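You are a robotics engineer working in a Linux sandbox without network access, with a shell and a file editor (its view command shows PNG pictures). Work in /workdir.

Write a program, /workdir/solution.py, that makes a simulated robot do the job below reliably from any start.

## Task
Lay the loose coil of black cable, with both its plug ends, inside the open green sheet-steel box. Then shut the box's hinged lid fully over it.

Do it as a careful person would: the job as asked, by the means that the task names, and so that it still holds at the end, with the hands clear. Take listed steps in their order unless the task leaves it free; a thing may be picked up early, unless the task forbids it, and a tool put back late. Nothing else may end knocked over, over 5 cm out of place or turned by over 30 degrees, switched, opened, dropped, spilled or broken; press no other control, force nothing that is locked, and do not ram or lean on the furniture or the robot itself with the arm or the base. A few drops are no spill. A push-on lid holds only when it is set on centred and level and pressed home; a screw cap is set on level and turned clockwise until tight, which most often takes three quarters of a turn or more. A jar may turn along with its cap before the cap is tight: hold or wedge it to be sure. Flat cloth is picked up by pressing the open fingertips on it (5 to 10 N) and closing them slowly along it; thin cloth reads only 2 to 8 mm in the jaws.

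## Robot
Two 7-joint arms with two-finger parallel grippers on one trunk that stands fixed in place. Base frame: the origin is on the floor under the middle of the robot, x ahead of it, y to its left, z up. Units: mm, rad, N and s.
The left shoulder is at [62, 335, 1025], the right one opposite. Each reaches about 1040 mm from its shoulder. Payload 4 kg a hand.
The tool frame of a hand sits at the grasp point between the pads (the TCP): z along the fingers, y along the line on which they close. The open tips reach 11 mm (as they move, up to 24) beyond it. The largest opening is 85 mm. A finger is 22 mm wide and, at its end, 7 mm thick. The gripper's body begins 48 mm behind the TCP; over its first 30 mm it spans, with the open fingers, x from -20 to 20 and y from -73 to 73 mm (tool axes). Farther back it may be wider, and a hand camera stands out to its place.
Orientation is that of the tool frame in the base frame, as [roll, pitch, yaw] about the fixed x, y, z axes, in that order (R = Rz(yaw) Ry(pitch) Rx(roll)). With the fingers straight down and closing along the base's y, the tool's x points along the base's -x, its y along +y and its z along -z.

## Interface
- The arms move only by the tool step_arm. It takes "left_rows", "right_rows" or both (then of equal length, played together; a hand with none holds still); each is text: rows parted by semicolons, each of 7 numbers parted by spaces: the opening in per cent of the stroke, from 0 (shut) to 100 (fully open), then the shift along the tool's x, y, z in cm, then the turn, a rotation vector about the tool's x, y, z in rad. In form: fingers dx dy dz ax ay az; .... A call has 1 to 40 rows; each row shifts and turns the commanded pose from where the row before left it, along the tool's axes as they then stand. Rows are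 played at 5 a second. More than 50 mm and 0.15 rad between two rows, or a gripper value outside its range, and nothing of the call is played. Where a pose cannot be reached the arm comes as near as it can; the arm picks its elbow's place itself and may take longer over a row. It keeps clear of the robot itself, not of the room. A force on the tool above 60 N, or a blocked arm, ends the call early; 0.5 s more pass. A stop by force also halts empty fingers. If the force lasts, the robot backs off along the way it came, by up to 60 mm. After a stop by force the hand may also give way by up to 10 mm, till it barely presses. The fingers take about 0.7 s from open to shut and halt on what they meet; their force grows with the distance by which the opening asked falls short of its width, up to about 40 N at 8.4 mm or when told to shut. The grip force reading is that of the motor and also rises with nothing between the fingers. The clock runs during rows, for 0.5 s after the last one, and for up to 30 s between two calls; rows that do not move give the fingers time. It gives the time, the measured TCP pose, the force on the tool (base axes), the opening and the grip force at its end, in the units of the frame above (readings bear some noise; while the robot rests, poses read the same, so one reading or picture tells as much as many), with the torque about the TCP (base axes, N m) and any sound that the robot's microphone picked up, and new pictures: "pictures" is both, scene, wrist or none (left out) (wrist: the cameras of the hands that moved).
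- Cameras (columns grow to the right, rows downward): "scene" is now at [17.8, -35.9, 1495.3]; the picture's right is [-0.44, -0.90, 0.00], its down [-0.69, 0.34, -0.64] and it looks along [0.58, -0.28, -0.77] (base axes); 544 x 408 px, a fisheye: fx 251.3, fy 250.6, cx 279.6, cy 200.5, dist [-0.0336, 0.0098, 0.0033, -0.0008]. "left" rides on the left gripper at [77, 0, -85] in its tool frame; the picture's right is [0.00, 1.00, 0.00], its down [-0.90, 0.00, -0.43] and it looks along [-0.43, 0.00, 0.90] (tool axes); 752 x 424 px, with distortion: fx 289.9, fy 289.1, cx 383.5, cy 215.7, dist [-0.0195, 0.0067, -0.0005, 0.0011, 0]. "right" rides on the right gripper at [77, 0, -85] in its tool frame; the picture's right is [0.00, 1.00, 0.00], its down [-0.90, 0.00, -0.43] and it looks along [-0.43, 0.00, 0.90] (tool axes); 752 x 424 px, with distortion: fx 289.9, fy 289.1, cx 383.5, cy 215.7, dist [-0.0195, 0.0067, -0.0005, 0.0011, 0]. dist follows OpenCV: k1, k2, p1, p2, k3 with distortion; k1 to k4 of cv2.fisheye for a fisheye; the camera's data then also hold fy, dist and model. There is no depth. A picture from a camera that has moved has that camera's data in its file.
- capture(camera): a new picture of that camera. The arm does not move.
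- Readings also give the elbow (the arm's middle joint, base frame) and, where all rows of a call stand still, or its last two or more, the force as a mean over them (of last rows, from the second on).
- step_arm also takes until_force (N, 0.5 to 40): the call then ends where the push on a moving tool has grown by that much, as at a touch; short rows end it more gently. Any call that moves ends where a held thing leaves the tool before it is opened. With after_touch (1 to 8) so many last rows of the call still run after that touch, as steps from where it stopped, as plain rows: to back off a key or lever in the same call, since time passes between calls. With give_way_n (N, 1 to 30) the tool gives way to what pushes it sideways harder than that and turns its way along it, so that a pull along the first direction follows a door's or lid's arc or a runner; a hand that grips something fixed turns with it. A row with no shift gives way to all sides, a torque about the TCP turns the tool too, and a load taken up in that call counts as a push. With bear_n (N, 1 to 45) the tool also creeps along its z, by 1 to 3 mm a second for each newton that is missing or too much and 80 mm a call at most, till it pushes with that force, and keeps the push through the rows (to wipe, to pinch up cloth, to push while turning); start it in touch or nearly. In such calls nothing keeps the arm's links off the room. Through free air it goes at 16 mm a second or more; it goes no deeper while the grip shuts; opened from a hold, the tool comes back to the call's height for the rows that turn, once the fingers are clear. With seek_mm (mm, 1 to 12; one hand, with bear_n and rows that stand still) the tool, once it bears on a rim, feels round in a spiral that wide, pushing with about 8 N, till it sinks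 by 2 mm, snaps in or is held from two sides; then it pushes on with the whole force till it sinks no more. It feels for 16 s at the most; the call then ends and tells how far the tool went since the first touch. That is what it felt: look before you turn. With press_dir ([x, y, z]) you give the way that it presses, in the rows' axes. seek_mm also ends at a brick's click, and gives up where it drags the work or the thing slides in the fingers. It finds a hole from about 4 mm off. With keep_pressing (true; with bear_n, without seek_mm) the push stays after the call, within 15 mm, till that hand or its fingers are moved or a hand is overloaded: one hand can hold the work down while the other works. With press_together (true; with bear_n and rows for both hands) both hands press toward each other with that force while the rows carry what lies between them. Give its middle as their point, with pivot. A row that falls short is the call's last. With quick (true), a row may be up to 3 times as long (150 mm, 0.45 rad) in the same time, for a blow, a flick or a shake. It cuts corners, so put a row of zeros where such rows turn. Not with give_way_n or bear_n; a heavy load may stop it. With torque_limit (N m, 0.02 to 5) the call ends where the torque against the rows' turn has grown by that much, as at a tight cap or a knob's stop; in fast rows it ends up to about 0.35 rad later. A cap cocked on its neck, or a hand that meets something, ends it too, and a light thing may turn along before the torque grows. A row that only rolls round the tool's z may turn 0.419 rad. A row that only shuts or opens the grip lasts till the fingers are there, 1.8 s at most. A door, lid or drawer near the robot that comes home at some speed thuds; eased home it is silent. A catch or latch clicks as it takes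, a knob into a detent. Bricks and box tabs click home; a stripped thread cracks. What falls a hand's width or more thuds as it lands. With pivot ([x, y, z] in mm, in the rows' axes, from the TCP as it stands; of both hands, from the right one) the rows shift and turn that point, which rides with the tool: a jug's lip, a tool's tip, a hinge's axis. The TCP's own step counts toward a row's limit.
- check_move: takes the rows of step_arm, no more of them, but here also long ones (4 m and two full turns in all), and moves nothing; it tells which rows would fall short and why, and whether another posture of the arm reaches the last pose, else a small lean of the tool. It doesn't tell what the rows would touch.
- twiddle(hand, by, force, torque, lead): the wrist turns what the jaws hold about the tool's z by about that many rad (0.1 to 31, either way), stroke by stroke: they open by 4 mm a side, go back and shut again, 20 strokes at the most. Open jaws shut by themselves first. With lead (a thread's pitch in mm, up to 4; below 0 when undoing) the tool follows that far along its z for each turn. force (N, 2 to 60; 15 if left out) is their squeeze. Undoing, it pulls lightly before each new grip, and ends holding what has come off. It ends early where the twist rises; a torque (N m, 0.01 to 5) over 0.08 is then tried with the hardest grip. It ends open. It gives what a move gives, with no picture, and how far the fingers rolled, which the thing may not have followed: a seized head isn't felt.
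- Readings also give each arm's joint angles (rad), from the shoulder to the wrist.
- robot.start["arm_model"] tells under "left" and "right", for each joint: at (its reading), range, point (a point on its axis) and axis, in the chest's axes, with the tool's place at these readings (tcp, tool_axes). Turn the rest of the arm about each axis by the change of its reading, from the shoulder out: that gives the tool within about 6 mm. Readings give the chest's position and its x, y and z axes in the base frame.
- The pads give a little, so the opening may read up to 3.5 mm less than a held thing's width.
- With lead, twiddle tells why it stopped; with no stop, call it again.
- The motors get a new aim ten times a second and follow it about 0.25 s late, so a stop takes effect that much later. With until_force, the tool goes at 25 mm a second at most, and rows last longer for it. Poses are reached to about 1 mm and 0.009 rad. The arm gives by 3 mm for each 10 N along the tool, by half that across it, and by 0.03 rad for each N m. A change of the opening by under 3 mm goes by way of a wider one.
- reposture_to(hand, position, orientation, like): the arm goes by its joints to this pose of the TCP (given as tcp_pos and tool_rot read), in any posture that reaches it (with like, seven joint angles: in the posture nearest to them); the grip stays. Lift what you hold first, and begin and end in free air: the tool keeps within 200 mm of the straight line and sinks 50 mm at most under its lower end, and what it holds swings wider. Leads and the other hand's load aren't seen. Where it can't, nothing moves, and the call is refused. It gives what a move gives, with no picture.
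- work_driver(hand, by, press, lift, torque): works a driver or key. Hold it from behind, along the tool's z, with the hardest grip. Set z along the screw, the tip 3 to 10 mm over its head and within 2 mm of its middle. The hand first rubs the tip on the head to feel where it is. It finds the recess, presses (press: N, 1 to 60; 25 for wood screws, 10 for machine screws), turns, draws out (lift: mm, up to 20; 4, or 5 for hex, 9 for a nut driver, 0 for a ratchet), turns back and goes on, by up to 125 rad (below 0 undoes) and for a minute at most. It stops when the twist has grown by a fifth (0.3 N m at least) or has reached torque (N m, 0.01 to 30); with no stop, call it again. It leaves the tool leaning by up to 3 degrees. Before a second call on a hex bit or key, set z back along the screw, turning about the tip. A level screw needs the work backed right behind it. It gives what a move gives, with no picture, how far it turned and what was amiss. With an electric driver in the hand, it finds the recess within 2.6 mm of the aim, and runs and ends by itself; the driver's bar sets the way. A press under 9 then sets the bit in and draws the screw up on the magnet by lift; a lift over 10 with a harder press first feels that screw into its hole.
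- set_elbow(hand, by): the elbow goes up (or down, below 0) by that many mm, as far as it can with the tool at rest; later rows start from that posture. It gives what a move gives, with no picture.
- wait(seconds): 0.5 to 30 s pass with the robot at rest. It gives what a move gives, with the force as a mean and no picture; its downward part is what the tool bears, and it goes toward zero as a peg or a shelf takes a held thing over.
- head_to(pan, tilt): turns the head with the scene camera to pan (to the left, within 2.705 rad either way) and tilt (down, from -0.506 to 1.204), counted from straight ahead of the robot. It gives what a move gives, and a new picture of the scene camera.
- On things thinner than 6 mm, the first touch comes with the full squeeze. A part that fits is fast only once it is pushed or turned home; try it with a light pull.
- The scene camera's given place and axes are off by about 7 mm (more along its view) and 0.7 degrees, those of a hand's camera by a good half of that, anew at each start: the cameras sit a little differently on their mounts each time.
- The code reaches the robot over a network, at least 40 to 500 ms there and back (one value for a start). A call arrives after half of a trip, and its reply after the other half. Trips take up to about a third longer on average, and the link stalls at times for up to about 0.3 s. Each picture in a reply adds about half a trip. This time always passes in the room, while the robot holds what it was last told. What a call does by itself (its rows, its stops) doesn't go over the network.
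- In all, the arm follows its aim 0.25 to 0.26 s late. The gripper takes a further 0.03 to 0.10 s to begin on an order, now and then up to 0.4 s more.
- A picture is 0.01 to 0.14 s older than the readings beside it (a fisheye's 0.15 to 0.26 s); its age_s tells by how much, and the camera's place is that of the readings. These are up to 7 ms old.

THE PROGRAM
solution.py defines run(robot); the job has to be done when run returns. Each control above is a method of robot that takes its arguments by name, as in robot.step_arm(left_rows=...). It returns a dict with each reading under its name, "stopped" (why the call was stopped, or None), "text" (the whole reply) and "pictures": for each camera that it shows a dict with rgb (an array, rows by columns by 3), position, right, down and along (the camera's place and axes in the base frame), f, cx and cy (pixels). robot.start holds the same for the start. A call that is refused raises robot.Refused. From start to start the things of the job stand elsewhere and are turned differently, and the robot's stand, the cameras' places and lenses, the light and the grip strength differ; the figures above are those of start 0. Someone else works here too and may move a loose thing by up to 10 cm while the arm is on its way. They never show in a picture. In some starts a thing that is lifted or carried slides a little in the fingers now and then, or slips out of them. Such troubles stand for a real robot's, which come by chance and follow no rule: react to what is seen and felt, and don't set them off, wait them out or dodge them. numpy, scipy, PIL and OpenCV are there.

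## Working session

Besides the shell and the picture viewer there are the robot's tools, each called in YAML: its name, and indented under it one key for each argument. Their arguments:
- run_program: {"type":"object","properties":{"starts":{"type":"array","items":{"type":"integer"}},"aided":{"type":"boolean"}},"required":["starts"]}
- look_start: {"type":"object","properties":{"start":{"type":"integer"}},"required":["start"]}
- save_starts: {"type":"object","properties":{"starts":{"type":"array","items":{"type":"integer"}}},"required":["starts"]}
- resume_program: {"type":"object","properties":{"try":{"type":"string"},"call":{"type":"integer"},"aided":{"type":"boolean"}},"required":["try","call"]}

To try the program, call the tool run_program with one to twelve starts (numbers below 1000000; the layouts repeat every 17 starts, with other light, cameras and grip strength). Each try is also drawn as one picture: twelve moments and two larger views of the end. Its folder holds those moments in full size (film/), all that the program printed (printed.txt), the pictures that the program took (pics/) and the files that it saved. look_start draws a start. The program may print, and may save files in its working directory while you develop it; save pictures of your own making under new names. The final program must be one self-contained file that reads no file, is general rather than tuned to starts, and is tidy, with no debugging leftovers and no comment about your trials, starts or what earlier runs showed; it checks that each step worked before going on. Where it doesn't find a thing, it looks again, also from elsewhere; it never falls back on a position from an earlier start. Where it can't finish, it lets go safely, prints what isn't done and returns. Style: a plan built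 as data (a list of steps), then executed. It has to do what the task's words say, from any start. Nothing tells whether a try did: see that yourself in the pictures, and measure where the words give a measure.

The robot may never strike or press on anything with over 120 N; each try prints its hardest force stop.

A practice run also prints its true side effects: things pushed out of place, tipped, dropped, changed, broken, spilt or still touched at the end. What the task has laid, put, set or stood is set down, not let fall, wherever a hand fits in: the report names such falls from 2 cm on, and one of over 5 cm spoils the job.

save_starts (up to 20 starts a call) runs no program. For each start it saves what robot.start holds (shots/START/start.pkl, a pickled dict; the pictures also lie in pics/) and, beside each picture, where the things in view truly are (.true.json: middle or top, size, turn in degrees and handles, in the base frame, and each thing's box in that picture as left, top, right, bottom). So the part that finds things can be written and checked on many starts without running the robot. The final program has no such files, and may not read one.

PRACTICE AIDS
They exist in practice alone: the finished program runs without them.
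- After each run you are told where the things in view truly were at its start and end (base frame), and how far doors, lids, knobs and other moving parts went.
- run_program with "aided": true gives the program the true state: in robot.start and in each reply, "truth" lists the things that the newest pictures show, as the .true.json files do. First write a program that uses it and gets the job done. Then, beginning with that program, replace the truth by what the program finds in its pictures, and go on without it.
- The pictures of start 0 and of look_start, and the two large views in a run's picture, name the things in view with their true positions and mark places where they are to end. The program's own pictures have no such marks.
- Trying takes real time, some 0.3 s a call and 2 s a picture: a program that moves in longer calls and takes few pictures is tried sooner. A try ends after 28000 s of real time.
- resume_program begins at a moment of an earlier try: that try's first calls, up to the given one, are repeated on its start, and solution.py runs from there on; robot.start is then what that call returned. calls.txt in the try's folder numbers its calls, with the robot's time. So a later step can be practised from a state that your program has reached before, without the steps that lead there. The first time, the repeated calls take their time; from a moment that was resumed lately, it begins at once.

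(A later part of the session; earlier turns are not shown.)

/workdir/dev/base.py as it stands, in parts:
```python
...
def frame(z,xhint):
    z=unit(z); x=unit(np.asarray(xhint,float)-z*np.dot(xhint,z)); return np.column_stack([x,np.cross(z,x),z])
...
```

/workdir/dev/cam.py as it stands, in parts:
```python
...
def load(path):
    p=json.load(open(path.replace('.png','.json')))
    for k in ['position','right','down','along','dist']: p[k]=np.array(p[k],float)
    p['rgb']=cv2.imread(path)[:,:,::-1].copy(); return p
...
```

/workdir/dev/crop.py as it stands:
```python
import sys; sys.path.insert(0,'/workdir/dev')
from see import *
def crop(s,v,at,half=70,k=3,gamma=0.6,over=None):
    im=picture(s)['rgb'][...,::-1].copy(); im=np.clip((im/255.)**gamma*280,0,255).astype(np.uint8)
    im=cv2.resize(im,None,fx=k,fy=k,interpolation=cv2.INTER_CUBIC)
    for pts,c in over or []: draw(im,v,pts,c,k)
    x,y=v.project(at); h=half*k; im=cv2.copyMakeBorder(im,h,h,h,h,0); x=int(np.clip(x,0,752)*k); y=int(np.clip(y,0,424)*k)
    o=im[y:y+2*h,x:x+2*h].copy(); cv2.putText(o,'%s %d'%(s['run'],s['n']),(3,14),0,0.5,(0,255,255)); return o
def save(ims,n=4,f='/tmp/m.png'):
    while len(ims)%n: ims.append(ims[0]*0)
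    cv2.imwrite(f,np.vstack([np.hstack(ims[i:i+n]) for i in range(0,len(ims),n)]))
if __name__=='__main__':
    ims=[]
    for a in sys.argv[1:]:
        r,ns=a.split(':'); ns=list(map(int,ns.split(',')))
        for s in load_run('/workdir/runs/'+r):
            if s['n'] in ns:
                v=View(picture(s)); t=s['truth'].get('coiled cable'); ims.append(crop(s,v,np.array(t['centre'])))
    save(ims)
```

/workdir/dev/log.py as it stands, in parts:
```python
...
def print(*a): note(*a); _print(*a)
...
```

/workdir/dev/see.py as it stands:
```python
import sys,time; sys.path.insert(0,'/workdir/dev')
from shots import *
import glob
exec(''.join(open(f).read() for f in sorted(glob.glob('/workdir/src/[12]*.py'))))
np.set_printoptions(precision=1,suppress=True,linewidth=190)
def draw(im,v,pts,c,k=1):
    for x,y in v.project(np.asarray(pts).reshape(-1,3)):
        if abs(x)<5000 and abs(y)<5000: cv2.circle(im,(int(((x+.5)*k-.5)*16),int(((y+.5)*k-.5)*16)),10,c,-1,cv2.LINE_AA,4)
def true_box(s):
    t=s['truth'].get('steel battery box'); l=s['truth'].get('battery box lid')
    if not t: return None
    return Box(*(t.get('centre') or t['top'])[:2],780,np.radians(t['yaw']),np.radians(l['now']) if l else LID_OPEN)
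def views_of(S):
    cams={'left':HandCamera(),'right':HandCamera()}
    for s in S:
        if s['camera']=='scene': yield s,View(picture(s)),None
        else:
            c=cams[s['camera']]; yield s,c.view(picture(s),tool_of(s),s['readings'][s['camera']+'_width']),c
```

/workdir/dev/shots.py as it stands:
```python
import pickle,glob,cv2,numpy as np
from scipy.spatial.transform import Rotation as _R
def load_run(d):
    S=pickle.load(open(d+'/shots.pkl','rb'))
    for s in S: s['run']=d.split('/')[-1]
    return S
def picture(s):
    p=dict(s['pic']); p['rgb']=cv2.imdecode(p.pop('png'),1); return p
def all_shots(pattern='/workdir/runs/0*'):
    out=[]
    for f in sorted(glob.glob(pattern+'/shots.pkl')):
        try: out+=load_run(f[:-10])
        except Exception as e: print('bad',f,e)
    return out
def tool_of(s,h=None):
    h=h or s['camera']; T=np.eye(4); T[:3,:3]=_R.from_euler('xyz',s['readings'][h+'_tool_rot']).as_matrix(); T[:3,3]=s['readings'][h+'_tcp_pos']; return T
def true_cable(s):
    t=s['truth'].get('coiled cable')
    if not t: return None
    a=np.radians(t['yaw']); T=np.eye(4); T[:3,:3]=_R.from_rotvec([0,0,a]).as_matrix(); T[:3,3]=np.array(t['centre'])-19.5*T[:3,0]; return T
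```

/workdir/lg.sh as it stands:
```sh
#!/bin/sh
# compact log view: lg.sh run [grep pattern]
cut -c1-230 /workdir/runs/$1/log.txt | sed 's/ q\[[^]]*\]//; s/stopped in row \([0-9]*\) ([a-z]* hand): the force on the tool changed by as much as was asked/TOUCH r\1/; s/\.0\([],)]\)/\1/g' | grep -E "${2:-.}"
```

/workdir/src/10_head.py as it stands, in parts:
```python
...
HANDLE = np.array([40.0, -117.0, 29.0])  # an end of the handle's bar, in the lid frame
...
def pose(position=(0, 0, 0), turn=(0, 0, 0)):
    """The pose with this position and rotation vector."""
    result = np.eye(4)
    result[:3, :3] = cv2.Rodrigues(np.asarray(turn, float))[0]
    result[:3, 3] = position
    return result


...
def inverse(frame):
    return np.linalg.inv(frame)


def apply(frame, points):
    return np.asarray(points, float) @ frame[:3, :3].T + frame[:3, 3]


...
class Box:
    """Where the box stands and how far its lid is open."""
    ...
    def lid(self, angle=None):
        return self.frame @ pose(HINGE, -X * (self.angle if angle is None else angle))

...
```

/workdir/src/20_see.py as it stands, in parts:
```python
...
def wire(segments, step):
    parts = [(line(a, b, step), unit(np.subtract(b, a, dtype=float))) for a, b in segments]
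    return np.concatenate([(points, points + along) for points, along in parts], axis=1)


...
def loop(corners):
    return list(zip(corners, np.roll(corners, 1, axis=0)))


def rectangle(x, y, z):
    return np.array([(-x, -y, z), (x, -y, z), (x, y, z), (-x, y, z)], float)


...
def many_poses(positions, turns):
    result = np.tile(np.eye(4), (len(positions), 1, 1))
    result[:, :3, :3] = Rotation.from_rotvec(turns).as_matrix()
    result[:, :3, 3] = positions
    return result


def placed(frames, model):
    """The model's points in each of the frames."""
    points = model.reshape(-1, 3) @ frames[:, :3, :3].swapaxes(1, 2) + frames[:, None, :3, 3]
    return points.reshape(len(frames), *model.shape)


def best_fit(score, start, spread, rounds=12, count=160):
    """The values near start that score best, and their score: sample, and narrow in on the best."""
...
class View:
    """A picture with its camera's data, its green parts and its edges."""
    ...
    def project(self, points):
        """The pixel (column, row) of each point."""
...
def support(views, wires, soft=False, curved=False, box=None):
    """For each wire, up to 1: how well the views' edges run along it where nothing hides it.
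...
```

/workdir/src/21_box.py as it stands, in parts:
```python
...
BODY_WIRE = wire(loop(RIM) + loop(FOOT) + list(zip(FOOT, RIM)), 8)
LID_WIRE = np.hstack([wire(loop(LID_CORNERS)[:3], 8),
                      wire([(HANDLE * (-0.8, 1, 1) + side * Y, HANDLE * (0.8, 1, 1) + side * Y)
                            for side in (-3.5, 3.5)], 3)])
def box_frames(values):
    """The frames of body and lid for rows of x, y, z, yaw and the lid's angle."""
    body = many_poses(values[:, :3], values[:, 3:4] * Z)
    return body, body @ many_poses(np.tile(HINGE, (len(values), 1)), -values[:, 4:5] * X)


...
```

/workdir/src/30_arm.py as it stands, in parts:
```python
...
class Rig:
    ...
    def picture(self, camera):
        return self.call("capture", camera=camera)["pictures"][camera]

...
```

```bash
cd /workdir; ./lg.sh 012_start2 'handle|ease|let_go|check_lid|Could|fit_box' | tail -n +5 | grep -v "lid [1-9][0-9]\.\|lid 12"; echo; ./lg.sh 012_start9 'handle|ease|let_go|Could|fit_box'| grep -v "lid [1-9][0-9]\.\|lid 12" | tail -n +3
```

```text
      > fit_box score 0.28 [ 658.8 -123.4  774.7] yaw 316.0 lid 105.0 ERR [ 0.8 -3.4 -5.3] 0.5s
 37   96.5 reach_for_handle r [546.4, -131, 1115.3] w32.0 F[0, 0, -1.2]  
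 38   99.8 reach_for_handle r [373.5, -500.3, 1140.3] w32.0 F[0.1, -0.5, 0.1]  
 39  115.0 reach_for_handle l [657.1, 138.9, 1115.2] w85.1 F[-0.4, 0.7, 0.7]  
 40  116.8 reach_for_handle l [658.8, 140.7, 941.9] w50.7 F[0.2, 0, -0.6]  
 41        reach_for_handle PIC left ([669, -130, 791], -44, 0) ([658, -120, 817], -45) 105.0
      > fit_box score 0.53 [ 658.3 -122.8  780.1] yaw 315.1 lid 105.0 ERR [ 0.3 -2.8  0.1] 0.6s
 42  119.8 reach_for_handle l [689, 66.5, 954] w50.7 F[-0.6, -0.6, -0.6]  
 43        reach_for_handle PIC left ([669, -130, 791], -44, 0) ([658, -120, 817], -45) 105.0
      > fit_box score 0.50 [ 657.1 -126.2  783.5] yaw 316.0 lid 106.4 ERR [-0.9 -6.2  3.5] 0.7s
 44  122.9 reach_for_handle l [712.5, 19.7, 960.1] w50.7 F[-0.3, 0.3, -0.4]  
 45  125.1 grip_handle l [723.5, -10.3, 963.7] w50.7 F[-0.8, 0.3, -0.2]  
 46  127.8 grip_handle l [723.4, -9.5, 962.6] w7.5 F[-0.1, 0.9, -0.1]  
 47  135.5 ease_lid_down l [604.9, -131.3, 909.5] w7.5 F[0.6, 1.1, -4.8]  
 48  144.9 ease_lid_down l [603.2, -133.3, 887.7] w7.9 F[0.6, -1, -4]  
 49  148.3 ease_lid_down l [603.6, -133.5, 880.6] w7.9 F[-0.3, 0.7, -1.3]  
Could not ease the lid down: the lid did not come to rest.
 50  157.0 let_go l [601.2, -134.4, 899.1] w7.9 F[-0.2, 0.6, -4]  
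 51  166.7 let_go l [694.6, -36.8, 974.7] w7.5 F[-0.3, -0.1, -4.5]  
 52  169.2 let_go l [720.4, -10.4, 962.3] w7.5 F[1, 2.6, 0.3]  
 53  171.8 let_go l [720.3, -10.4, 962.3] w32.1 F[0.4, -0.6, 0]  
 54  173.8 let_go l [693, 39.8, 955.5] w32.1 F[-0.1, -1.4, -0.5]  
 55  175.8 check_lid l [692.1, 40.8, 1123.2] w32.1 F[-1.3, 0.8, 0.8]  
 56  183.8 check_lid l [606.9, -45.5, 1123.5] w32.1 F[0.1, 0.5, 0]  
 57  185.5 check_lid l [611.8, -50.2, 1045.8] w85.3 F[-0.2, 0.2, 0.1]  
 58        check_lid PIC left ([667, -133, 791], -43, 0) ([656, -122, 817], -44) 104.9
      > fit_box score 0.64 [ 655.2 -121.   783.5] yaw 315.7 lid -3.0 ERR [-0.8  1.   3.5] 0.5s
      > fit_box score 0.61 [ 654.4 -121.5  783.5] yaw 315.2 lid 7.1 ERR [-1.6  0.5  3.5] 0.5s
      > fit_box score 0.64 [ 655.2 -121.   783.5] yaw 315.8 lid -3.0 ERR [-0.8  1.   3.5] 0.7s
      > fit_box score 0.67 [ 655.8 -119.3  783.5] yaw 315.7 lid 102.2 ERR [-0.2  2.7  3.5] 0.8s
      > fit_box score 0.67 [ 655.9 -119.3  783.5] yaw 315.7 lid 102.2 ERR [-0.1  2.7  3.5] 0.8s
      > fit_box score 0.67 [ 655.9 -119.2  783.5] yaw 315.7 lid 102.2 ERR [-0.1  2.8  3.5] 0.9s
      > fit_box score 0.67 [ 655.9 -119.3  783.5] yaw 315.7 lid 102.2 ERR [-0.1  2.7  3.5] 0.8s
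Could not see the lid shut: it stands open by 102 degrees.
 59  193.9 reach_for_handle l [606.2, -45.6, 1122.2] w85.3 F[0.3, -0.1, 0.3]  
 60  204.4 reach_for_handle l [648.4, 136.6, 1123] w85.3 F[-0.3, 0, -0.7]  
 61  206.4 reach_for_handle l [649.1, 139.3, 953.7] w50.4 F[-0.3, 0.3, 0.2]  
 62        reach_for_handle PIC left ([667, -133, 791], -43, 0) ([656, -122, 817], -44) 104.9
      > fit_box score 0.51 [ 656.9 -124.8  778.7] yaw 315.9 lid 104.6 ERR [ 0.9 -2.8 -1.3] 0.5s
 63  210.1 reach_for_handle l [686.5, 63.4, 956.4] w50.4 F[0.1, 0.9, 0.4]  
 64        reach_for_handle PIC left ([667, -133, 791], -43, 0) ([656, -122, 817], -44) 104.9
      > fit_box score 0.50 [ 656.8 -123.6  779.5] yaw 316.5 lid 105.0 ERR [ 0.8 -1.6 -0.5] 0.8s
 65  213.4 reach_for_handle l [709.6, 20.4, 958] w50.4 F[0.3, 0.6, 0]  
 66  215.6 grip_handle l [720.7, -6.5, 961.5] w50.4 F[-0.4, 0, 0.1]  
 67  217.6 grip_handle l [720.8, -6.3, 961.5] w8.0 F[0.2, 0.4, -0.3]  
 68  225.2 ease_lid_down l [607.4, -130.6, 906.3] w8.0 F[-1.5, 1, -2]  
 69  233.8 ease_lid_down l [602.4, -131.5, 883.9] w8.0 F[-1.6, -1.1, -2.2]  
 70  235.5 ease_lid_down l [602.4, -131.6, 883.8] w8.0 F[0.3, -0.1, -0.5] TOUCH r5 
 71  237.3 ease_lid_down l [602.3, -131.6, 883.7] w32.4 F[-0.2, -0.2, 0.3]  
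 72  239.6 ease_lid_down l [549, -84.1, 980.2] w32.4 F[-0.4, 0.6, -0.2]  
 73  241.6 check_lid l [549.8, -84.7, 1118.6] w32.4 F[-0.9, -0.1, 0.7]  
Could not see the lid shut: reposture_to was refused: it found no way there; nothing moved.
 74  245.6 reach_for_handle l [650, 136.3, 945.9] w50.2 F[-1.1, 0.3, 0]  
 75        reach_for_handle PIC left ([670, -134, 791], -43, 0) ([659, -123, 817], -44) -0.0
      > fit_box score 0.35 [ 657.5 -119.1  783.8] yaw 315.7 lid 101.6 ERR [-1.5  3.9  3.8] 0.7s
 76  249.7 reach_for_handle l [685, 66.7, 964.6] w50.2 F[-0.1, 0.3, 0.2]  
 77        reach_for_handle PIC left ([670, -134, 791], -43, 0) ([659, -123, 817], -44) -0.0
      > fit_box score 0.32 [ 657.8 -124.6  782.9] yaw 317.0 lid 101.2 ERR [-1.2 -1.6  2.9] 0.7s
 78  252.8 reach_for_handle l [702.3, 15.1, 963.8] w50.2 F[0.1, 0.2, 0.7]  
 79  255.0 grip_handle l [717, -12.2, 970] w50.2 F[0.4, 0, -0.1]  
 80  257.6 grip_handle l [716.8, -12.1, 970.6] w0.1 F[0.2, 0.6, -0.8]  
Could not grip the handle: the handle is not in the fingers.
 81  259.4 let_go l [716.8, -12.9, 970.7] w32.1 F[-0.3, 0.1, -0.2]  
 82  260.6 let_go l [688.6, 41.7, 967] w32.1 F[0.5, -0.8, 0.8]  
 83  262.4 check_lid l [689.2, 40.9, 1121] w32.1 F[0.1, 0.2, -0.1]  
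 84  270.6 check_lid l [614.6, -49, 1123] w32.1 F[0, -0.7, -0.3]  
 85  271.9 check_lid l [617.3, -47.3, 1044.7] w85.3 F[-0.2, -0.4, -0.4]  
 86        check_lid PIC left ([670, -134, 791], -43, 0) ([659, -123, 817], -44) -0.0
      > fit_box score 0.62 [ 658.2 -120.8  782.9] yaw 317.2 lid -0.3 ERR [-0.8  2.2  2.9] 0.8s
      > fit_box score 0.62 [ 658.3 -120.7  782.9] yaw 317.2 lid -0.3 ERR [-0.7  2.3  2.9] 0.8s
      > fit_box score 0.62 [ 658.1 -120.8  782.9] yaw 317.2 lid -0.4 ERR [-0.9  2.2  2.9] 0.8s
      > fit_box score 0.46 [ 660.6 -119.5  782.9] yaw 316.3 lid 103.4 ERR [1.6 3.5 2.9] 0.8s

 29   88.5 reach_for_handle r [541.4, -114.8, 1116.2] w31.9 F[-0.9, 1.2, 0]  
 30   92.3 reach_for_handle r [373.5, -500.6, 1140.4] w31.9 F[0.3, -0.1, 0.5]  
 31  107.9 reach_for_handle l [688.4, 175.1, 1115.9] w85.0 F[-0.6, 0.1, 1]  
 32  109.6 reach_for_handle l [687.4, 174.4, 943.7] w50.2 F[0.7, -1.2, 0.3]  
 33        reach_for_handle PIC left ([703, -94, 791], -42, 0) ([693, -85, 817], -45) 105.0
      > fit_box score 0.57 [693.8 -88.5 779.7] yaw -44.4 lid 105.5 ERR [ 0.8 -3.5 -0.3] 0.6s
 34  112.7 reach_for_handle l [725, 99.4, 952] w50.2 F[-0.1, -0.3, -0.6]  
 35        reach_for_handle PIC left ([703, -94, 791], -42, 0) ([693, -85, 817], -45) 105.0
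      > fit_box score 0.51 [693.1 -86.5 779.9] yaw -44.9 lid 105.1 ERR [ 0.1 -1.5 -0.1] 0.5s
 36  115.2 reach_for_handle l [750.6, 55.4, 958] w50.2 F[0.9, 0.2, 0.8]  
 37  117.2 grip_handle l [760.2, 32.5, 962.5] w50.2 F[0.2, 0.5, -0.1]  
 38  119.9 grip_handle l [759.8, 32, 962] w7.9 F[0.3, -0.6, 0.8]  
 39  127.5 ease_lid_down l [642.5, -90.3, 908.7] w7.9 F[-0.1, 0.3, -0.6]  
 40  129.3 ease_lid_down l [641.3, -91.7, 904.1] w7.9 F[-0.2, -1.7, -0.5] TOUCH r6 
Could not ease the lid down: something holds the lid up.
 41  139.1 let_go l [757.3, 35.6, 961.2] w7.9 F[1.3, -0.5, -1.4]  
 42  140.7 let_go l [757.3, 35.9, 961.5] w32.4 F[-0.6, 0, 0.2]  
 43  142.6 let_go l [728.7, 89.1, 953.3] w32.4 F[0.3, -0.4, -0.2]  
      > fit_box score 0.67 [691.2 -81.1 779.9] yaw -44.0 lid -2.7 ERR [-1.8  0.9 -0.1] 0.8s
      > fit_box score 0.65 [690.9 -80.8 779.9] yaw -44.2 lid 6.9 ERR [-2.1  1.2 -0.1] 0.8s
      > fit_box score 0.65 [690.9 -80.8 779.9] yaw -44.2 lid 6.9 ERR [-2.1  1.2 -0.1] 0.8s
      > fit_box score 0.70 [691.3 -80.9 779.9] yaw -44.1 lid 103.1 ERR [-1.7  1.1 -0.1] 0.5s
      > fit_box score 0.70 [691.3 -80.9 779.9] yaw -44.1 lid 103.1 ERR [-1.7  1.1 -0.1] 0.5s
      > fit_box score 0.70 [691.3 -80.9 779.9] yaw -44.1 lid 103.1 ERR [-1.7  1.1 -0.1] 0.5s
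      > fit_box score 0.70 [691.3 -80.9 779.9] yaw -44.1 lid 103.1 ERR [-1.7  1.1 -0.1] 0.5s
      > fit_box score 0.70 [691.3 -80.9 779.9] yaw -44.1 lid 103.1 ERR [-1.7  1.1 -0.1] 0.5s
Could not see the lid shut: it stands open by 103 degrees.
 48  162.0 reach_for_handle l [624.6, -0.5, 1116.9] w85.2 F[1, 0.7, -0.2]  
 49  173.8 reach_for_handle l [684.6, 176.3, 1119.6] w85.2 F[0.5, 0.2, 0.6]  
 50  175.5 reach_for_handle l [684.3, 177.2, 949.2] w50.4 F[-0.1, 0.8, 0.3]  
 51        reach_for_handle PIC left ([703, -91, 791], -41, 0) ([693, -82, 817], -44) 104.5
      > fit_box score 0.54 [692.6 -84.2 779.3] yaw -43.9 lid 105.3 ERR [-0.4 -2.2 -0.7] 0.5s
 52  178.9 reach_for_handle l [724.4, 104.8, 957.2] w50.4 F[0.5, -0.5, -0.1]  
 53        reach_for_handle PIC left ([703, -91, 791], -41, 0) ([693, -82, 817], -44) 104.5
      > fit_box score 0.51 [692.1 -84.2 779.6] yaw -43.9 lid 104.9 ERR [-0.9 -2.2 -0.4] 0.8s
 54  181.9 reach_for_handle l [741.9, 60.4, 957.4] w50.4 F[0, 0.4, -0.7]  
 55  184.0 grip_handle l [759.1, 32.8, 960.4] w50.4 F[0.6, -0.1, -1]  
 56  186.0 grip_handle l [759.7, 33.4, 961.4] w8.0 F[1.6, 0.2, 2]  
 57  194.3 ease_lid_down l [640.3, -89.6, 902.9] w8.0 F[-0.7, 1, 0.9]  
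 58  202.9 ease_lid_down l [637.7, -92.9, 885.3] w8.0 F[1, -0.7, 3.3]  ['heard: thud']
 59  204.9 ease_lid_down l [637.7, -93, 885.2] w8.0 F[0.7, -0.2, 0.4] TOUCH r7 
 60  206.5 ease_lid_down l [637, -92.9, 885.1] w32.3 F[-0.5, 0, -0.9]  
 61  208.2 ease_lid_down l [585.8, -41.8, 979.9] w32.3 F[0.9, 0.4, -0.8]  
      > fit_box score 0.56 [691.  -81.6 779.6] yaw -43.7 lid -0.4 ERR [-1.   0.4 -0.4] 0.7s
      > fit_box score 0.56 [691.  -81.6 779.6] yaw -43.8 lid -0.4 ERR [-1.   0.4 -0.4] 0.7s
      > fit_box score 0.56 [691.  -81.7 779.6] yaw -43.8 lid -0.3 ERR [-1.   0.3 -0.4] 0.7s
      > fit_box score 0.38 [691.2 -81.8 779.6] yaw -43.9 lid 116.7 ERR [-0.8  0.2 -0.4] 0.6s
```

```bash
cd /workdir; for r in runs/012_*; do echo $r; ./lg.sh $(basename $r) '_cable score|plan_transfer' | sed 's/      > //; s/ at \[[^]]*\] yaw [-0-9]*//; s/ [0-9.]*s$//' ; done | cut -c1-110
```

```text
runs/012_start2
locate_cable score 0.72 coil 0.51 plugs 0.42 tilt 0 ERR [-0.7  8.1 -5.3] -4
plan_transfer right around 180 lean 0.00 IN turn 1.2 goal tilt 0.00
follow_cable score 1.20 coil 0.75 plugs 0.60 tilt 0 ERR [ 3.6  3.2 -5.3] 0
follow_cable score 0.98 coil 0.61 plugs 0.60 tilt 0 ERR [ 3.1  5.2 -5.3] -0
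locate_cable score 1.10 coil 0.73 plugs 0.51 tilt 0 ERR [ 4.5  2.6 -5.3] -1
plan_transfer right around 180 lean 0.00 IN turn 0.7 goal tilt 0.00
follow_cable score 1.12 coil 0.70 plugs 0.64 tilt 0 ERR [ 3.5  2.1 -5.3] 1
follow_cable score 0.84 coil 0.52 plugs 0.65 tilt 0 ERR [ 4.1  4.1 -5.3] -3
fit_cable score 0.84 coil 0.52 plugs 0.60 tilt 3 ERR [-0.2  0.9 -0.4] -1
locate_cable score 1.15 coil 0.73 plugs 0.57 tilt 0 ERR [ 5.1 -0.8 -6.3] -1
runs/012_start3
locate_cable score 0.98 coil 0.67 plugs 0.45 tilt 0 ERR [-2.3  3.6 -6.9] -2
plan_transfer right around 180 lean 0.00 IN turn 3.2 goal tilt 0.00
follow_cable score 1.14 coil 0.71 plugs 0.60 tilt 0 ERR [-5.2  1.1 -6.9] -1
follow_cable score 0.98 coil 0.62 plugs 0.59 tilt 0 ERR [-6.6  1.8 -6.9] 0
fit_cable score 0.93 coil 0.58 plugs 0.60 tilt 5 ERR [ 1.2  1.4 -2.2] -2
locate_cable score 1.05 coil 0.68 plugs 0.54 tilt 0 ERR [ 6.3 -0.2 -7.9] -1
runs/012_start4
locate_cable score 1.01 coil 0.71 plugs 0.41 tilt 0 ERR [-4.7  3.7 -4.4] -8
plan_transfer right around 180 lean 0.00 IN turn 0.4 goal tilt 0.00
follow_cable score 1.19 coil 0.75 plugs 0.59 tilt 0 ERR [ 2.3  3.7 -4.4] -2
follow_cable score 1.00 coil 0.62 plugs 0.65 tilt 0 ERR [ 4.2  3.3 -4.4] -0
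fit_cable score 0.90 coil 0.56 plugs 0.60 tilt 3 ERR [ 1.1  1.3 -0.4] -1
locate_cable score 1.13 coil 0.74 plugs 0.52 tilt 0 ERR [ 3.8  1.1 -5.4] -1
runs/012_start5
locate_cable score 0.91 coil 0.60 plugs 0.52 tilt 0 ERR [-0.  -0.2 -4.2] -3
plan_transfer right around 180 lean 0.00 IN turn 0.2 goal tilt 0.00
follow_cable score 1.28 coil 0.80 plugs 0.60 tilt 0 ERR [ 0.7  1.4 -4.2] -0
follow_cable score 0.12 coil 0.10 plugs 0.19 tilt 0 ERR [43.6 49.1 -4.2] -3
locate_cable score 1.25 coil 0.78 plugs 0.60 tilt 0 ERR [-1.6 -2.1 -4.2] -2
plan_transfer right around 180 lean 0.00 IN turn 0.3 goal tilt 0.00
follow_cable score 1.27 coil 0.80 plugs 0.60 tilt 0 ERR [-0.7  0.7 -4.2] -1
follow_cable score 1.14 coil 0.72 plugs 0.58 tilt 0 ERR [-0.5  1.8 -4.2] -0
fit_cable score 1.16 coil 0.72 plugs 0.61 tilt 3 ERR [ 1.  -1.4 -1.2] 1
locate_cable score 1.09 coil 0.74 plugs 0.47 tilt 0 ERR [ 0.7  0.7 -5.2] 0
runs/012_start6
locate_cable score 1.00 coil 0.64 plugs 0.56 tilt 0 ERR [-6.6 10.7 -5. ] -2
plan_transfer right around 180 lean 0.00 IN turn 1.8 goal tilt 0.00
follow_cable score 1.28 coil 0.81 plugs 0.57 tilt 0 ERR [-0.5  2.8 -5. ] -2
follow_cable score 1.05 coil 0.66 plugs 0.60 tilt 0 ERR [ 0.3  5.5 -5. ] 0
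fit_cable score 0.90 coil 0.56 plugs 0.60 tilt 2 ERR [ 1.8  1.4 -0.6] -3
locate_cable score 1.18 coil 0.76 plugs 0.55 tilt 0 ERR [ 3.4  0.1 -6. ] -1
runs/012_start7
locate_cable score 0.82 coil 0.59 plugs 0.39 tilt 0 ERR [-1.8  0.6 -3.3] -1
plan_transfer right around 180 lean 0.00 IN turn 3.2 goal tilt 0.00
follow_cable score 1.17 coil 0.73 plugs 0.60 tilt 0 ERR [-3.4  1.7 -3.3] -2
follow_cable score 1.11 coil 0.70 plugs 0.58 tilt 0 ERR [-3.8 -1.4 -3.3] -3
locate_cable score 1.22 coil 0.76 plugs 0.60 tilt 0 ERR [-3.9 -0.  -3.3] -2
plan_transfer right around 180 lean 0.00 IN turn 2.8 goal tilt 0.00
follow_cable score 1.19 coil 0.74 plugs 0.60 tilt 0 ERR [-3.3 -0.7 -3.3] -2
follow_cable score 1.06 coil 0.67 plugs 0.60 tilt 0 ERR [-3.5 -0.5 -3.3] -2
locate_cable score 1.15 coil 0.77 plugs 0.49 tilt 0 ERR [-0.1  4.9 -3.3] -2
plan_transfer right around 180 lean 0.00 IN turn 1.1 goal tilt 0.00
follow_cable score 1.29 coil 0.80 plugs 0.60 tilt 0 ERR [-0.7  4.1 -3.3] -2
follow_cable score 1.09 coil 0.68 plugs 0.60 tilt 0 ERR [-0.3  4.9 -3.3] -1
fit_cable score 0.91 coil 0.57 plugs 0.61 tilt 1 ERR [-1.5  2.8  0.4] -2
locate_cable score 1.13 coil 0.78 plugs 0.45 tilt 0 ERR [ 3.8  3.1 -4.3] -2
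runs/012_start8
locate_cable score 0.98 coil 0.69 plugs 0.43 tilt 0 ERR [-2.8 -0.1 -5.2] 0
plan_transfer right around 180 lean 0.00 IN turn 0.0 goal tilt 0.00
follow_cable score 1.18 coil 0.77 plugs 0.53 tilt 0 ERR [-2.1 10.7 -5.2] -0
follow_cable score 0.19 coil 0.17 plugs 0.12 tilt 0 ERR [-15.9  63.1  -5.2] -1
locate_cable score 1.26 coil 0.79 plugs 0.63 tilt 0 ERR [-0.7  0.3 -5.2] -0
plan_transfer right around 150 lean 0.00 IN turn 2.6 goal tilt 0.00
follow_cable score 1.15 coil 0.72 plugs 0.59 tilt 0 ERR [-4.  -0.8 -5.2] -2
follow_cable score 0.98 coil 0.63 plugs 0.55 tilt 0 ERR [-6.1  0.2 -5.2] -2
fit_cable score 0.86 coil 0.60 plugs 0.43 tilt 2 ERR [ 3.1  2.  -1.7] -2
locate_cable score 1.11 coil 0.77 plugs 0.44 tilt 0 ERR [ 3.3  1.7 -6.2] -2
runs/012_start9
locate_cable score 1.02 coil 0.66 plugs 0.55 tilt 0 ERR [-6.6  3.  -4.1] -2
plan_transfer right around 180 lean 0.00 IN turn 3.3 goal tilt 0.00
follow_cable score 1.19 coil 0.74 plugs 0.60 tilt 0 ERR [-1.9  0.9 -4.1] 0
follow_cable score 1.03 coil 0.65 plugs 0.60 tilt 0 ERR [-5.  -0.7 -4.1] -1
fit_cable score 0.95 coil 0.59 plugs 0.61 tilt 2 ERR [-0.6 -0.4 -0.9] -1
locate_cable score 1.19 coil 0.75 plugs 0.59 tilt 0 ERR [ 1.7  0.6 -5.1] -3
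```

```bash
cd /workdir; export OMP_NUM_THREADS=1; cat > dev/t4.py <<'E'
import sys; sys.path.insert(0,'/workdir/dev')
from crop import *
ims=[]
for r,step in (('012_start3','find_box'),('012_start6','reach_for_handle'),('012_start4','check_lid')):
  for s,v,c in views_of(load_run('/workdir/runs/'+r)):
    if s['step']==step and s['n']>4:
        b=true_box(s); print(s['truth'],c.shift)
        im=picture(s)['rgb'][...,::-1].copy(); im=np.clip((im/255.)**0.7*270,0,255).astype(np.uint8); k=3
        im=cv2.resize(im,None,fx=k,fy=k,interpolation=cv2.INTER_CUBIC)
        draw(im,v,apply(b.frame,BODY_WIRE[0]),(0,255,255),k); draw(im,v,apply(b.lid(),LID_WIRE[0]),(255,0,255),k)
        P=v.project(b.surface)*k; x0,y0=np.maximum(P.min(0)-30,0).astype(int); x1,y1=(P.max(0)+30).astype(int)
        cv2.imwrite('/tmp/%s.png'%step,im[y0:y1,x0:x1]); break
E
python dev/t4.py
```

```text
{'coiled cable': {'name': 'coiled cable', 'centre': [379.0, 93.0, 787.0], 'size': [112.0, 69.0, 14.0], 'yaw': 143.0, 'tilt': 0, 'foot_top_z': [780.0, 794.0]}, 'steel battery box': {'name': 'steel battery box', 'top': [693.0, -85.0, 783.0], 'size': [210.0, 140.0, 75.0], 'yaw': -45.0, 'centre': [693.0, -85.0, 817.0], 'tilt': 0, 'foot_top_z': [780.0, 855.0]}, 'battery box lid': {'name': 'battery box lid', 'centre': [759.0, -19.0, 927.0], 'handles': [[785.0, 8.0, 961.0]], 'moves': 'turns', 'axis': [-0.71, 0.71, 0.0], 'pivot': [744.0, -34.0, 856.0], 'now': 105.0, 'shut_open': [0.0, 105.0]}} [ 6.  -0.  -1.9]
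{'coiled cable': {'name': 'coiled cable', 'centre': [709.0, -168.0, 791.0], 'size': [112.0, 69.0, 14.0], 'yaw': -42.0, 'tilt': 0, 'foot_top_z': [784.0, 798.0]}, 'steel battery box': {'name': 'steel battery box', 'top': [693.0, -156.0, 783.0], 'size': [210.0, 140.0, 75.0], 'yaw': -45.0, 'centre': [693.0, -156.0, 817.0], 'tilt': 0, 'foot_top_z': [780.0, 855.0]}, 'battery box lid': {'name': 'battery box lid', 'centre': [759.0, -89.0, 927.0], 'handles': [[785.0, -63.0, 961.0]], 'moves': 'turns', 'axis': [-0.71, 0.71, 0.0], 'pivot': [744.0, -105.0, 856.0], 'now': 105.0, 'shut_open': [0.0, 105.0]}} [  8.3  -3.  -10.3]
{'coiled cable': {'name': 'coiled cable', 'centre': [637.0, -96.0, 791.0], 'size': [112.0, 69.0, 14.0], 'yaw': -36.0, 'tilt': 0, 'foot_top_z': [784.0, 798.0]}, 'steel battery box': {'name': 'steel battery box', 'top': [624.0, -84.0, 783.0], 'size': [210.0, 140.0, 75.0], 'yaw': -45.0, 'centre': [624.0, -84.0, 817.0], 'tilt': 0, 'foot_top_z': [780.0, 855.0]}, 'battery box lid': {'name': 'battery box lid', 'centre': [622.0, -86.0, 859.0], 'handles': [[593.0, -116.0, 886.0]], 'moves': 'turns', 'axis': [-0.71, 0.7, 0.0], 'pivot': [674.0, -33.0, 856.0], 'now': -0.0, 'shut_open': [0.0, 105.0]}} [-1.2 -5.  -3.8]
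```

View /tmp/find_box.png

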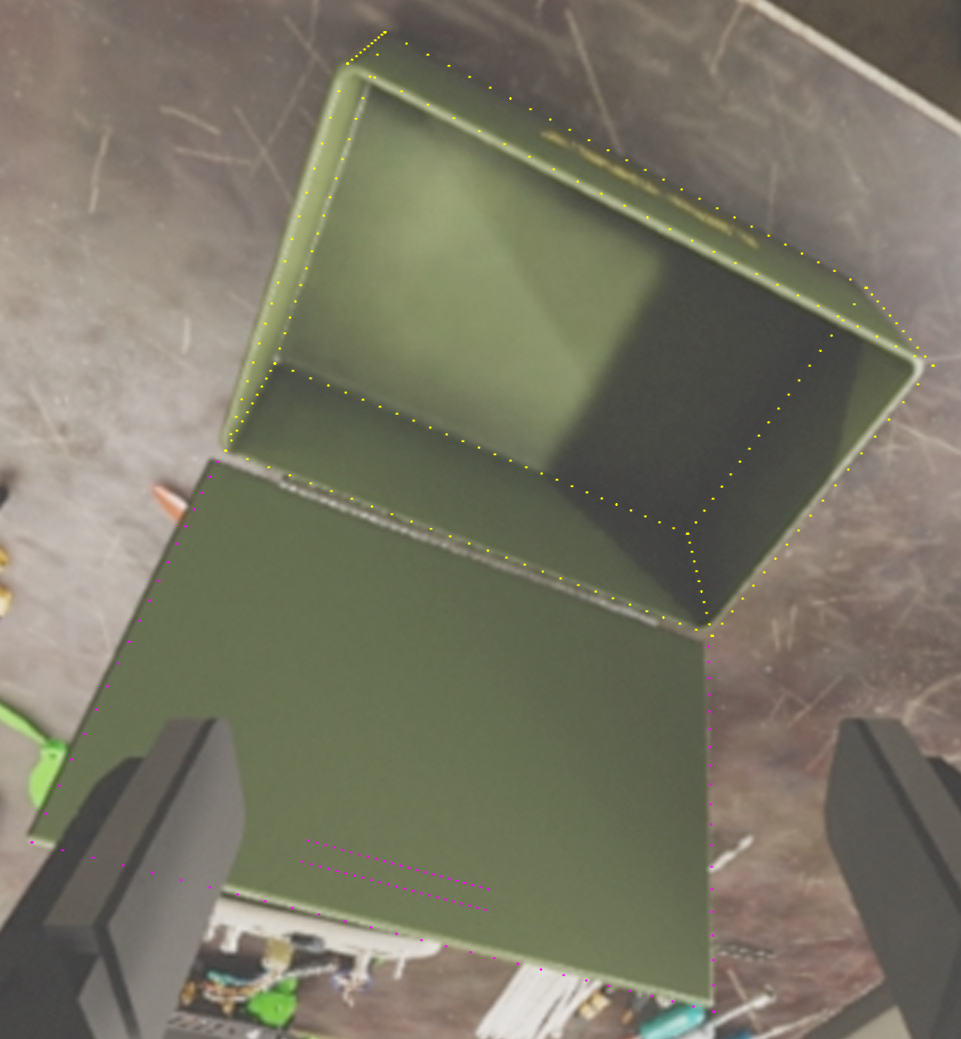

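View /tmp/check_lid.png

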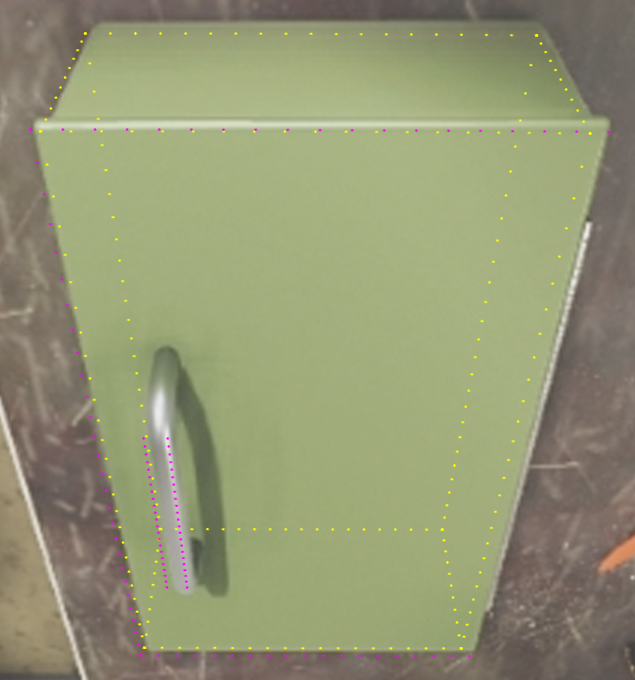

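```bash
cd /workdir; export OMP_NUM_THREADS=1; cat > dev/t5.py <<'E'
import sys; sys.path.insert(0,'/workdir/dev')
from see import *
import pickle
D=[]
for r in sorted(glob.glob('/workdir/runs/00[89]_*')+glob.glob('/workdir/runs/01[012]_*')):
  try: S=load_run(r)
  except Exception: continue
  S=[s for s in S if s['step'] in('find_box','reach_for_handle','take_handle','check_lid','reach_for_cable','aim_into_box') and s['camera']!='scene']
  k=0
  for s,v,c in views_of(S):
    if s['step']=='reach_for_cable' or s['n']<4 or not true_box(s) or 'battery box lid' not in s['truth']: continue
    v.lens={a:b for a,b in v.lens.items() if a!='rgb'}
    for a in ('edges','soft_edges','greenness','unhidden'): setattr(v,a,getattr(v,a).astype(np.float16))
    D.append((s['run'],s['n'],s['step'],true_box(s).values,v.__dict__))
pickle.dump(D,open('/tmp/boxviews.pkl','wb')); print(len(D))
E
python dev/t5.py; ls -la /tmp/boxviews.pkl
```

```text
119
-rw-r--r-- 1 agent agent 455422890 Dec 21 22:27 /tmp/boxviews.pkl
```

```bash
cd /workdir; export OMP_NUM_THREADS=1; cat > dev/bv.py <<'E'
import sys; sys.path.insert(0,'/workdir/dev')
from see import *
import pickle
def boxviews(steps):
    out=[]
    for run,n,step,values,d in pickle.load(open('/tmp/boxviews.pkl','rb')):
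        if step in steps:
            v=View.__new__(View); v.__dict__=d
            for a in ('edges','soft_edges','greenness','unhidden'): setattr(v,a,getattr(v,a).astype(np.float32))
            out.append((run,n,step,Box(*values),v))
    return out
E
cat > dev/t6.py <<'E'
import sys; sys.path.insert(0,'/workdir/dev')
from bv import *
D=boxviews(sys.argv[1].split(','))
names='rimx rimy rimz footx footy footz lidx lidy lidz hy hz'.split()
p=np.array([103.5,68.5,75,103.5,68.5,1,105,142,2,-117,29.])
def wires(p):
    R=rectangle(*p[:3]); F=rectangle(*p[3:6]); L=rectangle(p[6],p[7]/2,p[8])-p[7]/2*Y; H=np.array([40,p[9],p[10]])
    return wire(loop(R)+loop(F)+list(zip(F,R)),8), np.hstack([wire(loop(L)[:3],8),wire([(H*(-0.8,1,1)+s*Y,H*(0.8,1,1)+s*Y) for s in (-3.5,3.5)],3)])
def align(v,b,W):
    P=np.concatenate([apply(b.frame,W[0]),apply(b.lid(),W[1])],1)-v.place
    def sc(x): return support([v],placed(many_poses(np.tile(v.place,(len(x),1)),x),P),soft)
    x=np.zeros(3)
    for soft,sp in((True,0.007),(False,0.003)): x,f=best_fit(sc,x,np.full(3,sp),rounds=5,count=64)
    return pose(v.place,x)@pose(-v.place),f
for it in range(3):
    A=[align(v,b,wires(p)) for _,_,_,b,v in D]; print('score',np.mean([a[1] for a in A]).round(3))
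    def total(p):
        W=wires(p)
        return np.mean([support([v],np.concatenate([apply(a@b.frame,W[0]),apply(a@b.lid(),W[1])],1)[None])[0] for (a,_),(_,_,_,b,v) in zip(A,D)])
    for i in range(len(p)):
        ds=np.arange(-4,4.1,0.5); sc=[total(p+d*np.eye(len(p))[i]) for d in ds]; p[i]+=ds[np.argmax(sc)]
    print(dict(zip(names,p.tolist())),flush=True)
E
python dev/t6.py find_box > /tmp/a.txt & python dev/t6.py reach_for_handle,take_handle > /tmp/b.txt; wait; cat /tmp/a.txt /tmp/b.txt; python dev/t6.py check_lid
```

```text
score 0.553
{'rimx': 103.0, 'rimy': 68.5, 'rimz': 72.5, 'footx': 104.0, 'footy': 66.0, 'footz': 4.5, 'lidx': 105.0, 'lidy': 139.0, 'lidz': 3.5, 'hy': -117.0, 'hz': 28.5}
score 0.587
{'rimx': 104.0, 'rimy': 68.0, 'rimz': 71.5, 'footx': 104.0, 'footy': 66.0, 'footz': 7.0, 'lidx': 105.0, 'lidy': 138.5, 'lidz': 4.5, 'hy': -117.0, 'hz': 28.5}
score 0.592
{'rimx': 104.0, 'rimy': 68.0, 'rimz': 71.5, 'footx': 104.0, 'footy': 66.5, 'footz': 6.5, 'lidx': 105.5, 'lidy': 138.5, 'lidz': 5.5, 'hy': -117.0, 'hz': 28.5}
score 0.536
{'rimx': 103.5, 'rimy': 69.0, 'rimz': 74.5, 'footx': 103.5, 'footy': 67.5, 'footz': 1.0, 'lidx': 104.5, 'lidy': 141.0, 'lidz': 3.0, 'hy': -117.5, 'hz': 27.5}
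score 0.542
{'rimx': 103.5, 'rimy': 69.0, 'rimz': 74.5, 'footx': 103.5, 'footy': 67.5, 'footz': 1.0, 'lidx': 104.5, 'lidy': 141.0, 'lidz': 3.5, 'hy': -117.5, 'hz': 27.5}
score 0.542
{'rimx': 103.5, 'rimy': 69.0, 'rimz': 74.5, 'footx': 103.5, 'footy': 67.5, 'footz': 1.0, 'lidx': 104.5, 'lidy': 141.0, 'lidz': 3.5, 'hy': -117.5, 'hz': 28.0}
score 0.523
{'rimx': 104.0, 'rimy': 70.5, 'rimz': 76.0, 'footx': 103.5, 'footy': 71.5, 'footz': 5.0, 'lidx': 104.5, 'lidy': 141.5, 'lidz': 1.5, 'hy': -117.0, 'hz': 29.0}
score 0.567
{'rimx': 104.0, 'rimy': 70.5, 'rimz': 76.0, 'footx': 103.5, 'footy': 75.5, 'footz': 9.0, 'lidx': 104.5, 'lidy': 142.0, 'lidz': 0.5, 'hy': -117.0, 'hz': 29.0}
score 0.588
{'rimx': 104.0, 'rimy': 70.5, 'rimz': 76.5, 'footx': 99.5, 'footy': 75.5, 'footz': 13.0, 'lidx': 105.0, 'lidy': 142.0, 'lidz': 0.5, 'hy': -117.0, 'hz': 28.0}
```

```bash
cd /workdir; export OMP_NUM_THREADS=1; cat > dev/t7.py <<'E'
import sys; sys.path.insert(0,'/workdir/dev')
from bv import *
import see
mode=sys.argv[1]
D=boxviews(['find_box'] if mode=='f' else ['reach_for_handle','take_handle'])
def wires(p):
    R=rectangle(*p[:3]); F=rectangle(*p[3:6]); L=rectangle(p[6],p[7]/2,p[8])-p[7]/2*Y; H=np.array([40,p[9],p[10]])
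    return wire(loop(R)+loop(F)+list(zip(F,R)),8), np.hstack([wire(loop(L)[:3],8),wire([(H*(-0.8,1,1)+s*Y,H*(0.8,1,1)+s*Y) for s in (-3.5,3.5)],3)])
def fit(box,views,spread,W):
    def score(values):
        body, lid = box_frames(values)
        return support(views, np.concatenate([placed(body, W[0]), placed(lid, W[1])], 2), soft)
    values=box.values
    for soft, share in ((True, 1), (False, 0.4)):
        values, f = best_fit(score, values, np.array(spread) * share, rounds=8)
    return Box(*values),f
G=[[d] for d in D] if mode=='f' else [D[i:i+2] for i in range(0,len(D),2) if D[i][0]==D[i+1][0] and D[i][3].angle>1]
for p in ([103.5,68.5,75,103.5,68.5,1,105,142,2,-117,29.],[103.5,68.5,73.5,103.5,67,3,104.5,140.5,3.5,-117,28.],[103.5,68.5,73,103.5,67,3,105,139.5,4,-117,28.]):
  for swing in (0,0.02):
    for sel in ([0],) if mode=='f' else ([0],[1],[0,1]):
        rng=np.random.default_rng(0); E=[]
        for g in G:
            b=g[0][3]; s=Box(*(b.values+rng.normal(size=5)*(2,2,2,0.01,0)))
            r,f=fit(s,[g[i][4] for i in sel],(4,4,4,0.03,swing),wires(np.array(p)))
            E.append([*apply(inverse(b.frame),r.frame[:3,3]),*np.degrees(r.values[3:]-b.values[3:]),*(inverse(b.frame)[:3,:3]@(apply(r.lid(),HANDLE*(-1,1,1))-apply(b.lid(),HANDLE*(-1,1,1)))),f*100])
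        E=np.array(E); print(p[2],swing,sel,'mean',E.mean(0),'sd',E.std(0),'zrange',E[:,2].min().round(1),E[:,2].max().round(1),'min %.0f'%E[:,-1].min(),flush=True)
E
python dev/t7.py f > /tmp/a.txt & python dev/t7.py h > /tmp/b.txt; wait; cat /tmp/a.txt /tmp/b.txt
```

```text
75 0 [0] mean [ 0.7  1.  -3.9  0.5  0.  -0.3  0.7 -3.9 56.9] sd [1.6 1.1 1.3 0.5 0.  1.3 1.2 1.3 1.6] zrange -6.8 -1.3 min 52
75 0.02 [0] mean [ 0.7  1.2 -3.3  0.3 -1.5  0.  -1.8 -1.9 57.2] sd [1.6 1.  1.8 0.5 1.4 1.4 2.8 3.1 1.6] zrange -7.3 0.3 min 53
73.5 0 [0] mean [ 0.7  0.1 -1.9  0.4  0.  -0.2 -0.2 -1.9 58.2] sd [1.5 0.9 1.1 0.4 0.  1.3 0.9 1.1 1.5] zrange -4.4 0.4 min 54
73.5 0.02 [0] mean [ 0.7  0.1 -1.2  0.3 -1.9 -0.  -3.7  0.7 58.5] sd [1.6 0.9 1.5 0.5 1.4 1.3 2.7 2.7 1.5] zrange -4.1 1.7 min 55
73 0 [0] mean [ 0.7  0.  -1.4  0.4  0.  -0.2 -0.2 -1.4 58.5] sd [1.5 0.9 1.1 0.4 0.  1.3 0.9 1.1 1.6] zrange -3.8 0.9 min 55
73 0.02 [0] mean [ 0.7  0.  -0.8  0.3 -1.2 -0.1 -2.5  0.4 58.7] sd [1.5 0.9 1.2 0.4 1.3 1.4 2.5 2.3 1.6] zrange -3.1 1.5 min 55
75 0 [0] mean [ 1.7 -0.7 -0.3  0.1  0.   1.5 -0.8 -0.3 56.4] sd [1.7 1.2 1.1 0.3 0.  1.2 1.2 1.1 2.5] zrange -2.5 1.9 min 51
75 0 [1] mean [ 0.7 -0.2 -0.6  0.2  0.   0.4 -0.3 -0.6 51.5] sd [1.1 1.4 0.8 0.3 0.  0.9 1.3 0.8 1.6] zrange -2.5 0.9 min 48
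75 0 [0, 1] mean [ 1.  -0.2 -0.4  0.1  0.   0.9 -0.2 -0.4 53.7] sd [1.2 1.3 0.8 0.3 0.  1.  1.2 0.8 1.8] zrange -2.2 1.3 min 50
75 0.02 [0] mean [ 1.7 -0.8 -0.3  0.1  0.2  1.5 -0.5 -0.5 56.5] sd [1.7 1.2 1.1 0.3 0.6 1.2 1.  0.9 2.5] zrange -2.7 1.9 min 51
75 0.02 [1] mean [ 0.7 -0.2 -0.6  0.1 -0.2  0.4 -0.6 -0.4 51.5] sd [1.1 1.3 0.8 0.4 0.5 1.  1.1 0.8 1.6] zrange -2.5 0.9 min 48
75 0.02 [0, 1] mean [ 1.  -0.2 -0.4  0.  -0.1  0.9 -0.4 -0.3 53.8] sd [1.2 1.3 0.8 0.3 0.5 1.  1.1 0.9 1.8] zrange -2.3 1.3 min 50
73.5 0 [0] mean [ 0.2  1.4 -0.4 -0.   0.   0.2  1.4 -0.4 56.2] sd [1.6 1.6 1.4 0.3 0.  1.2 1.6 1.4 2.2] zrange -3.3 2.4 min 52
73.5 0 [1] mean [-0.3  1.6 -0.5 -0.   0.  -0.2  1.6 -0.5 52.7] sd [1.2 1.5 1.6 0.4 0.  0.9 1.5 1.6 1.6] zrange -3.4 2.1 min 49
73.5 0 [0, 1] mean [ 0.   1.6 -0.6 -0.   0.   0.   1.6 -0.6 54.2] sd [1.4 1.4 1.4 0.3 0.  1.  1.4 1.4 1.4] zrange -3.3 2.1 min 50
73.5 0.02 [0] mean [ 0.4  1.3 -0.5 -0.  -0.6  0.5  0.2  0.1 56.4] sd [1.7 1.5 1.5 0.3 0.8 1.2 1.7 1.  2.2] zrange -3.7 2.4 min 52
73.5 0.02 [1] mean [-0.2  1.6 -0.7 -0.1 -0.6  0.   0.6 -0.1 52.9] sd [1.2 1.5 1.7 0.4 0.7 0.8 1.  1.3 1.6] zrange -3.7 1.9 min 49
73.5 0.02 [0, 1] mean [-0.   1.8 -0.7 -0.  -0.7  0.1  0.5  0.  54.3] sd [1.3 1.4 1.5 0.3 0.6 1.  1.2 1.2 1.4] zrange -3.5 1.9 min 50
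73 0 [0] mean [ 0.3  1.3  0.  -0.   0.   0.3  1.3  0.  56.1] sd [1.8 1.9 1.4 0.4 0.  1.2 1.9 1.4 2.1] zrange -2.8 2.6 min 52
73 0 [1] mean [-0.5  1.4  0.2 -0.2  0.  -0.   1.5  0.2 52.7] sd [1.1 1.7 1.6 0.3 0.  0.9 1.7 1.6 1.7] zrange -3.2 2.3 min 50
73 0 [0, 1] mean [-0.   1.6 -0.1 -0.1  0.   0.2  1.6 -0.1 54.1] sd [1.3 1.7 1.5 0.3 0.  1.  1.7 1.5 1.2] zrange -3.1 2.6 min 51
73 0.02 [0] mean [ 0.4  1.3 -0.1 -0.1 -0.8  0.5 -0.   0.7 56.3] sd [1.6 1.9 1.5 0.3 0.9 1.2 1.6 1.1 2.1] zrange -3.2 2.7 min 52
73 0.02 [1] mean [-0.5  1.5  0.2 -0.2 -0.4  0.   1.   0.6 52.9] sd [1.  1.7 1.6 0.4 0.8 0.9 0.9 1.2 1.7] zrange -3.2 2.3 min 50
73 0.02 [0, 1] mean [ 0.   1.7 -0.2 -0.1 -0.7  0.3  0.5  0.6 54.3] sd [1.3 1.8 1.5 0.3 0.8 1.  1.1 1.1 1.2] zrange -3.0 2.4 min 51
```

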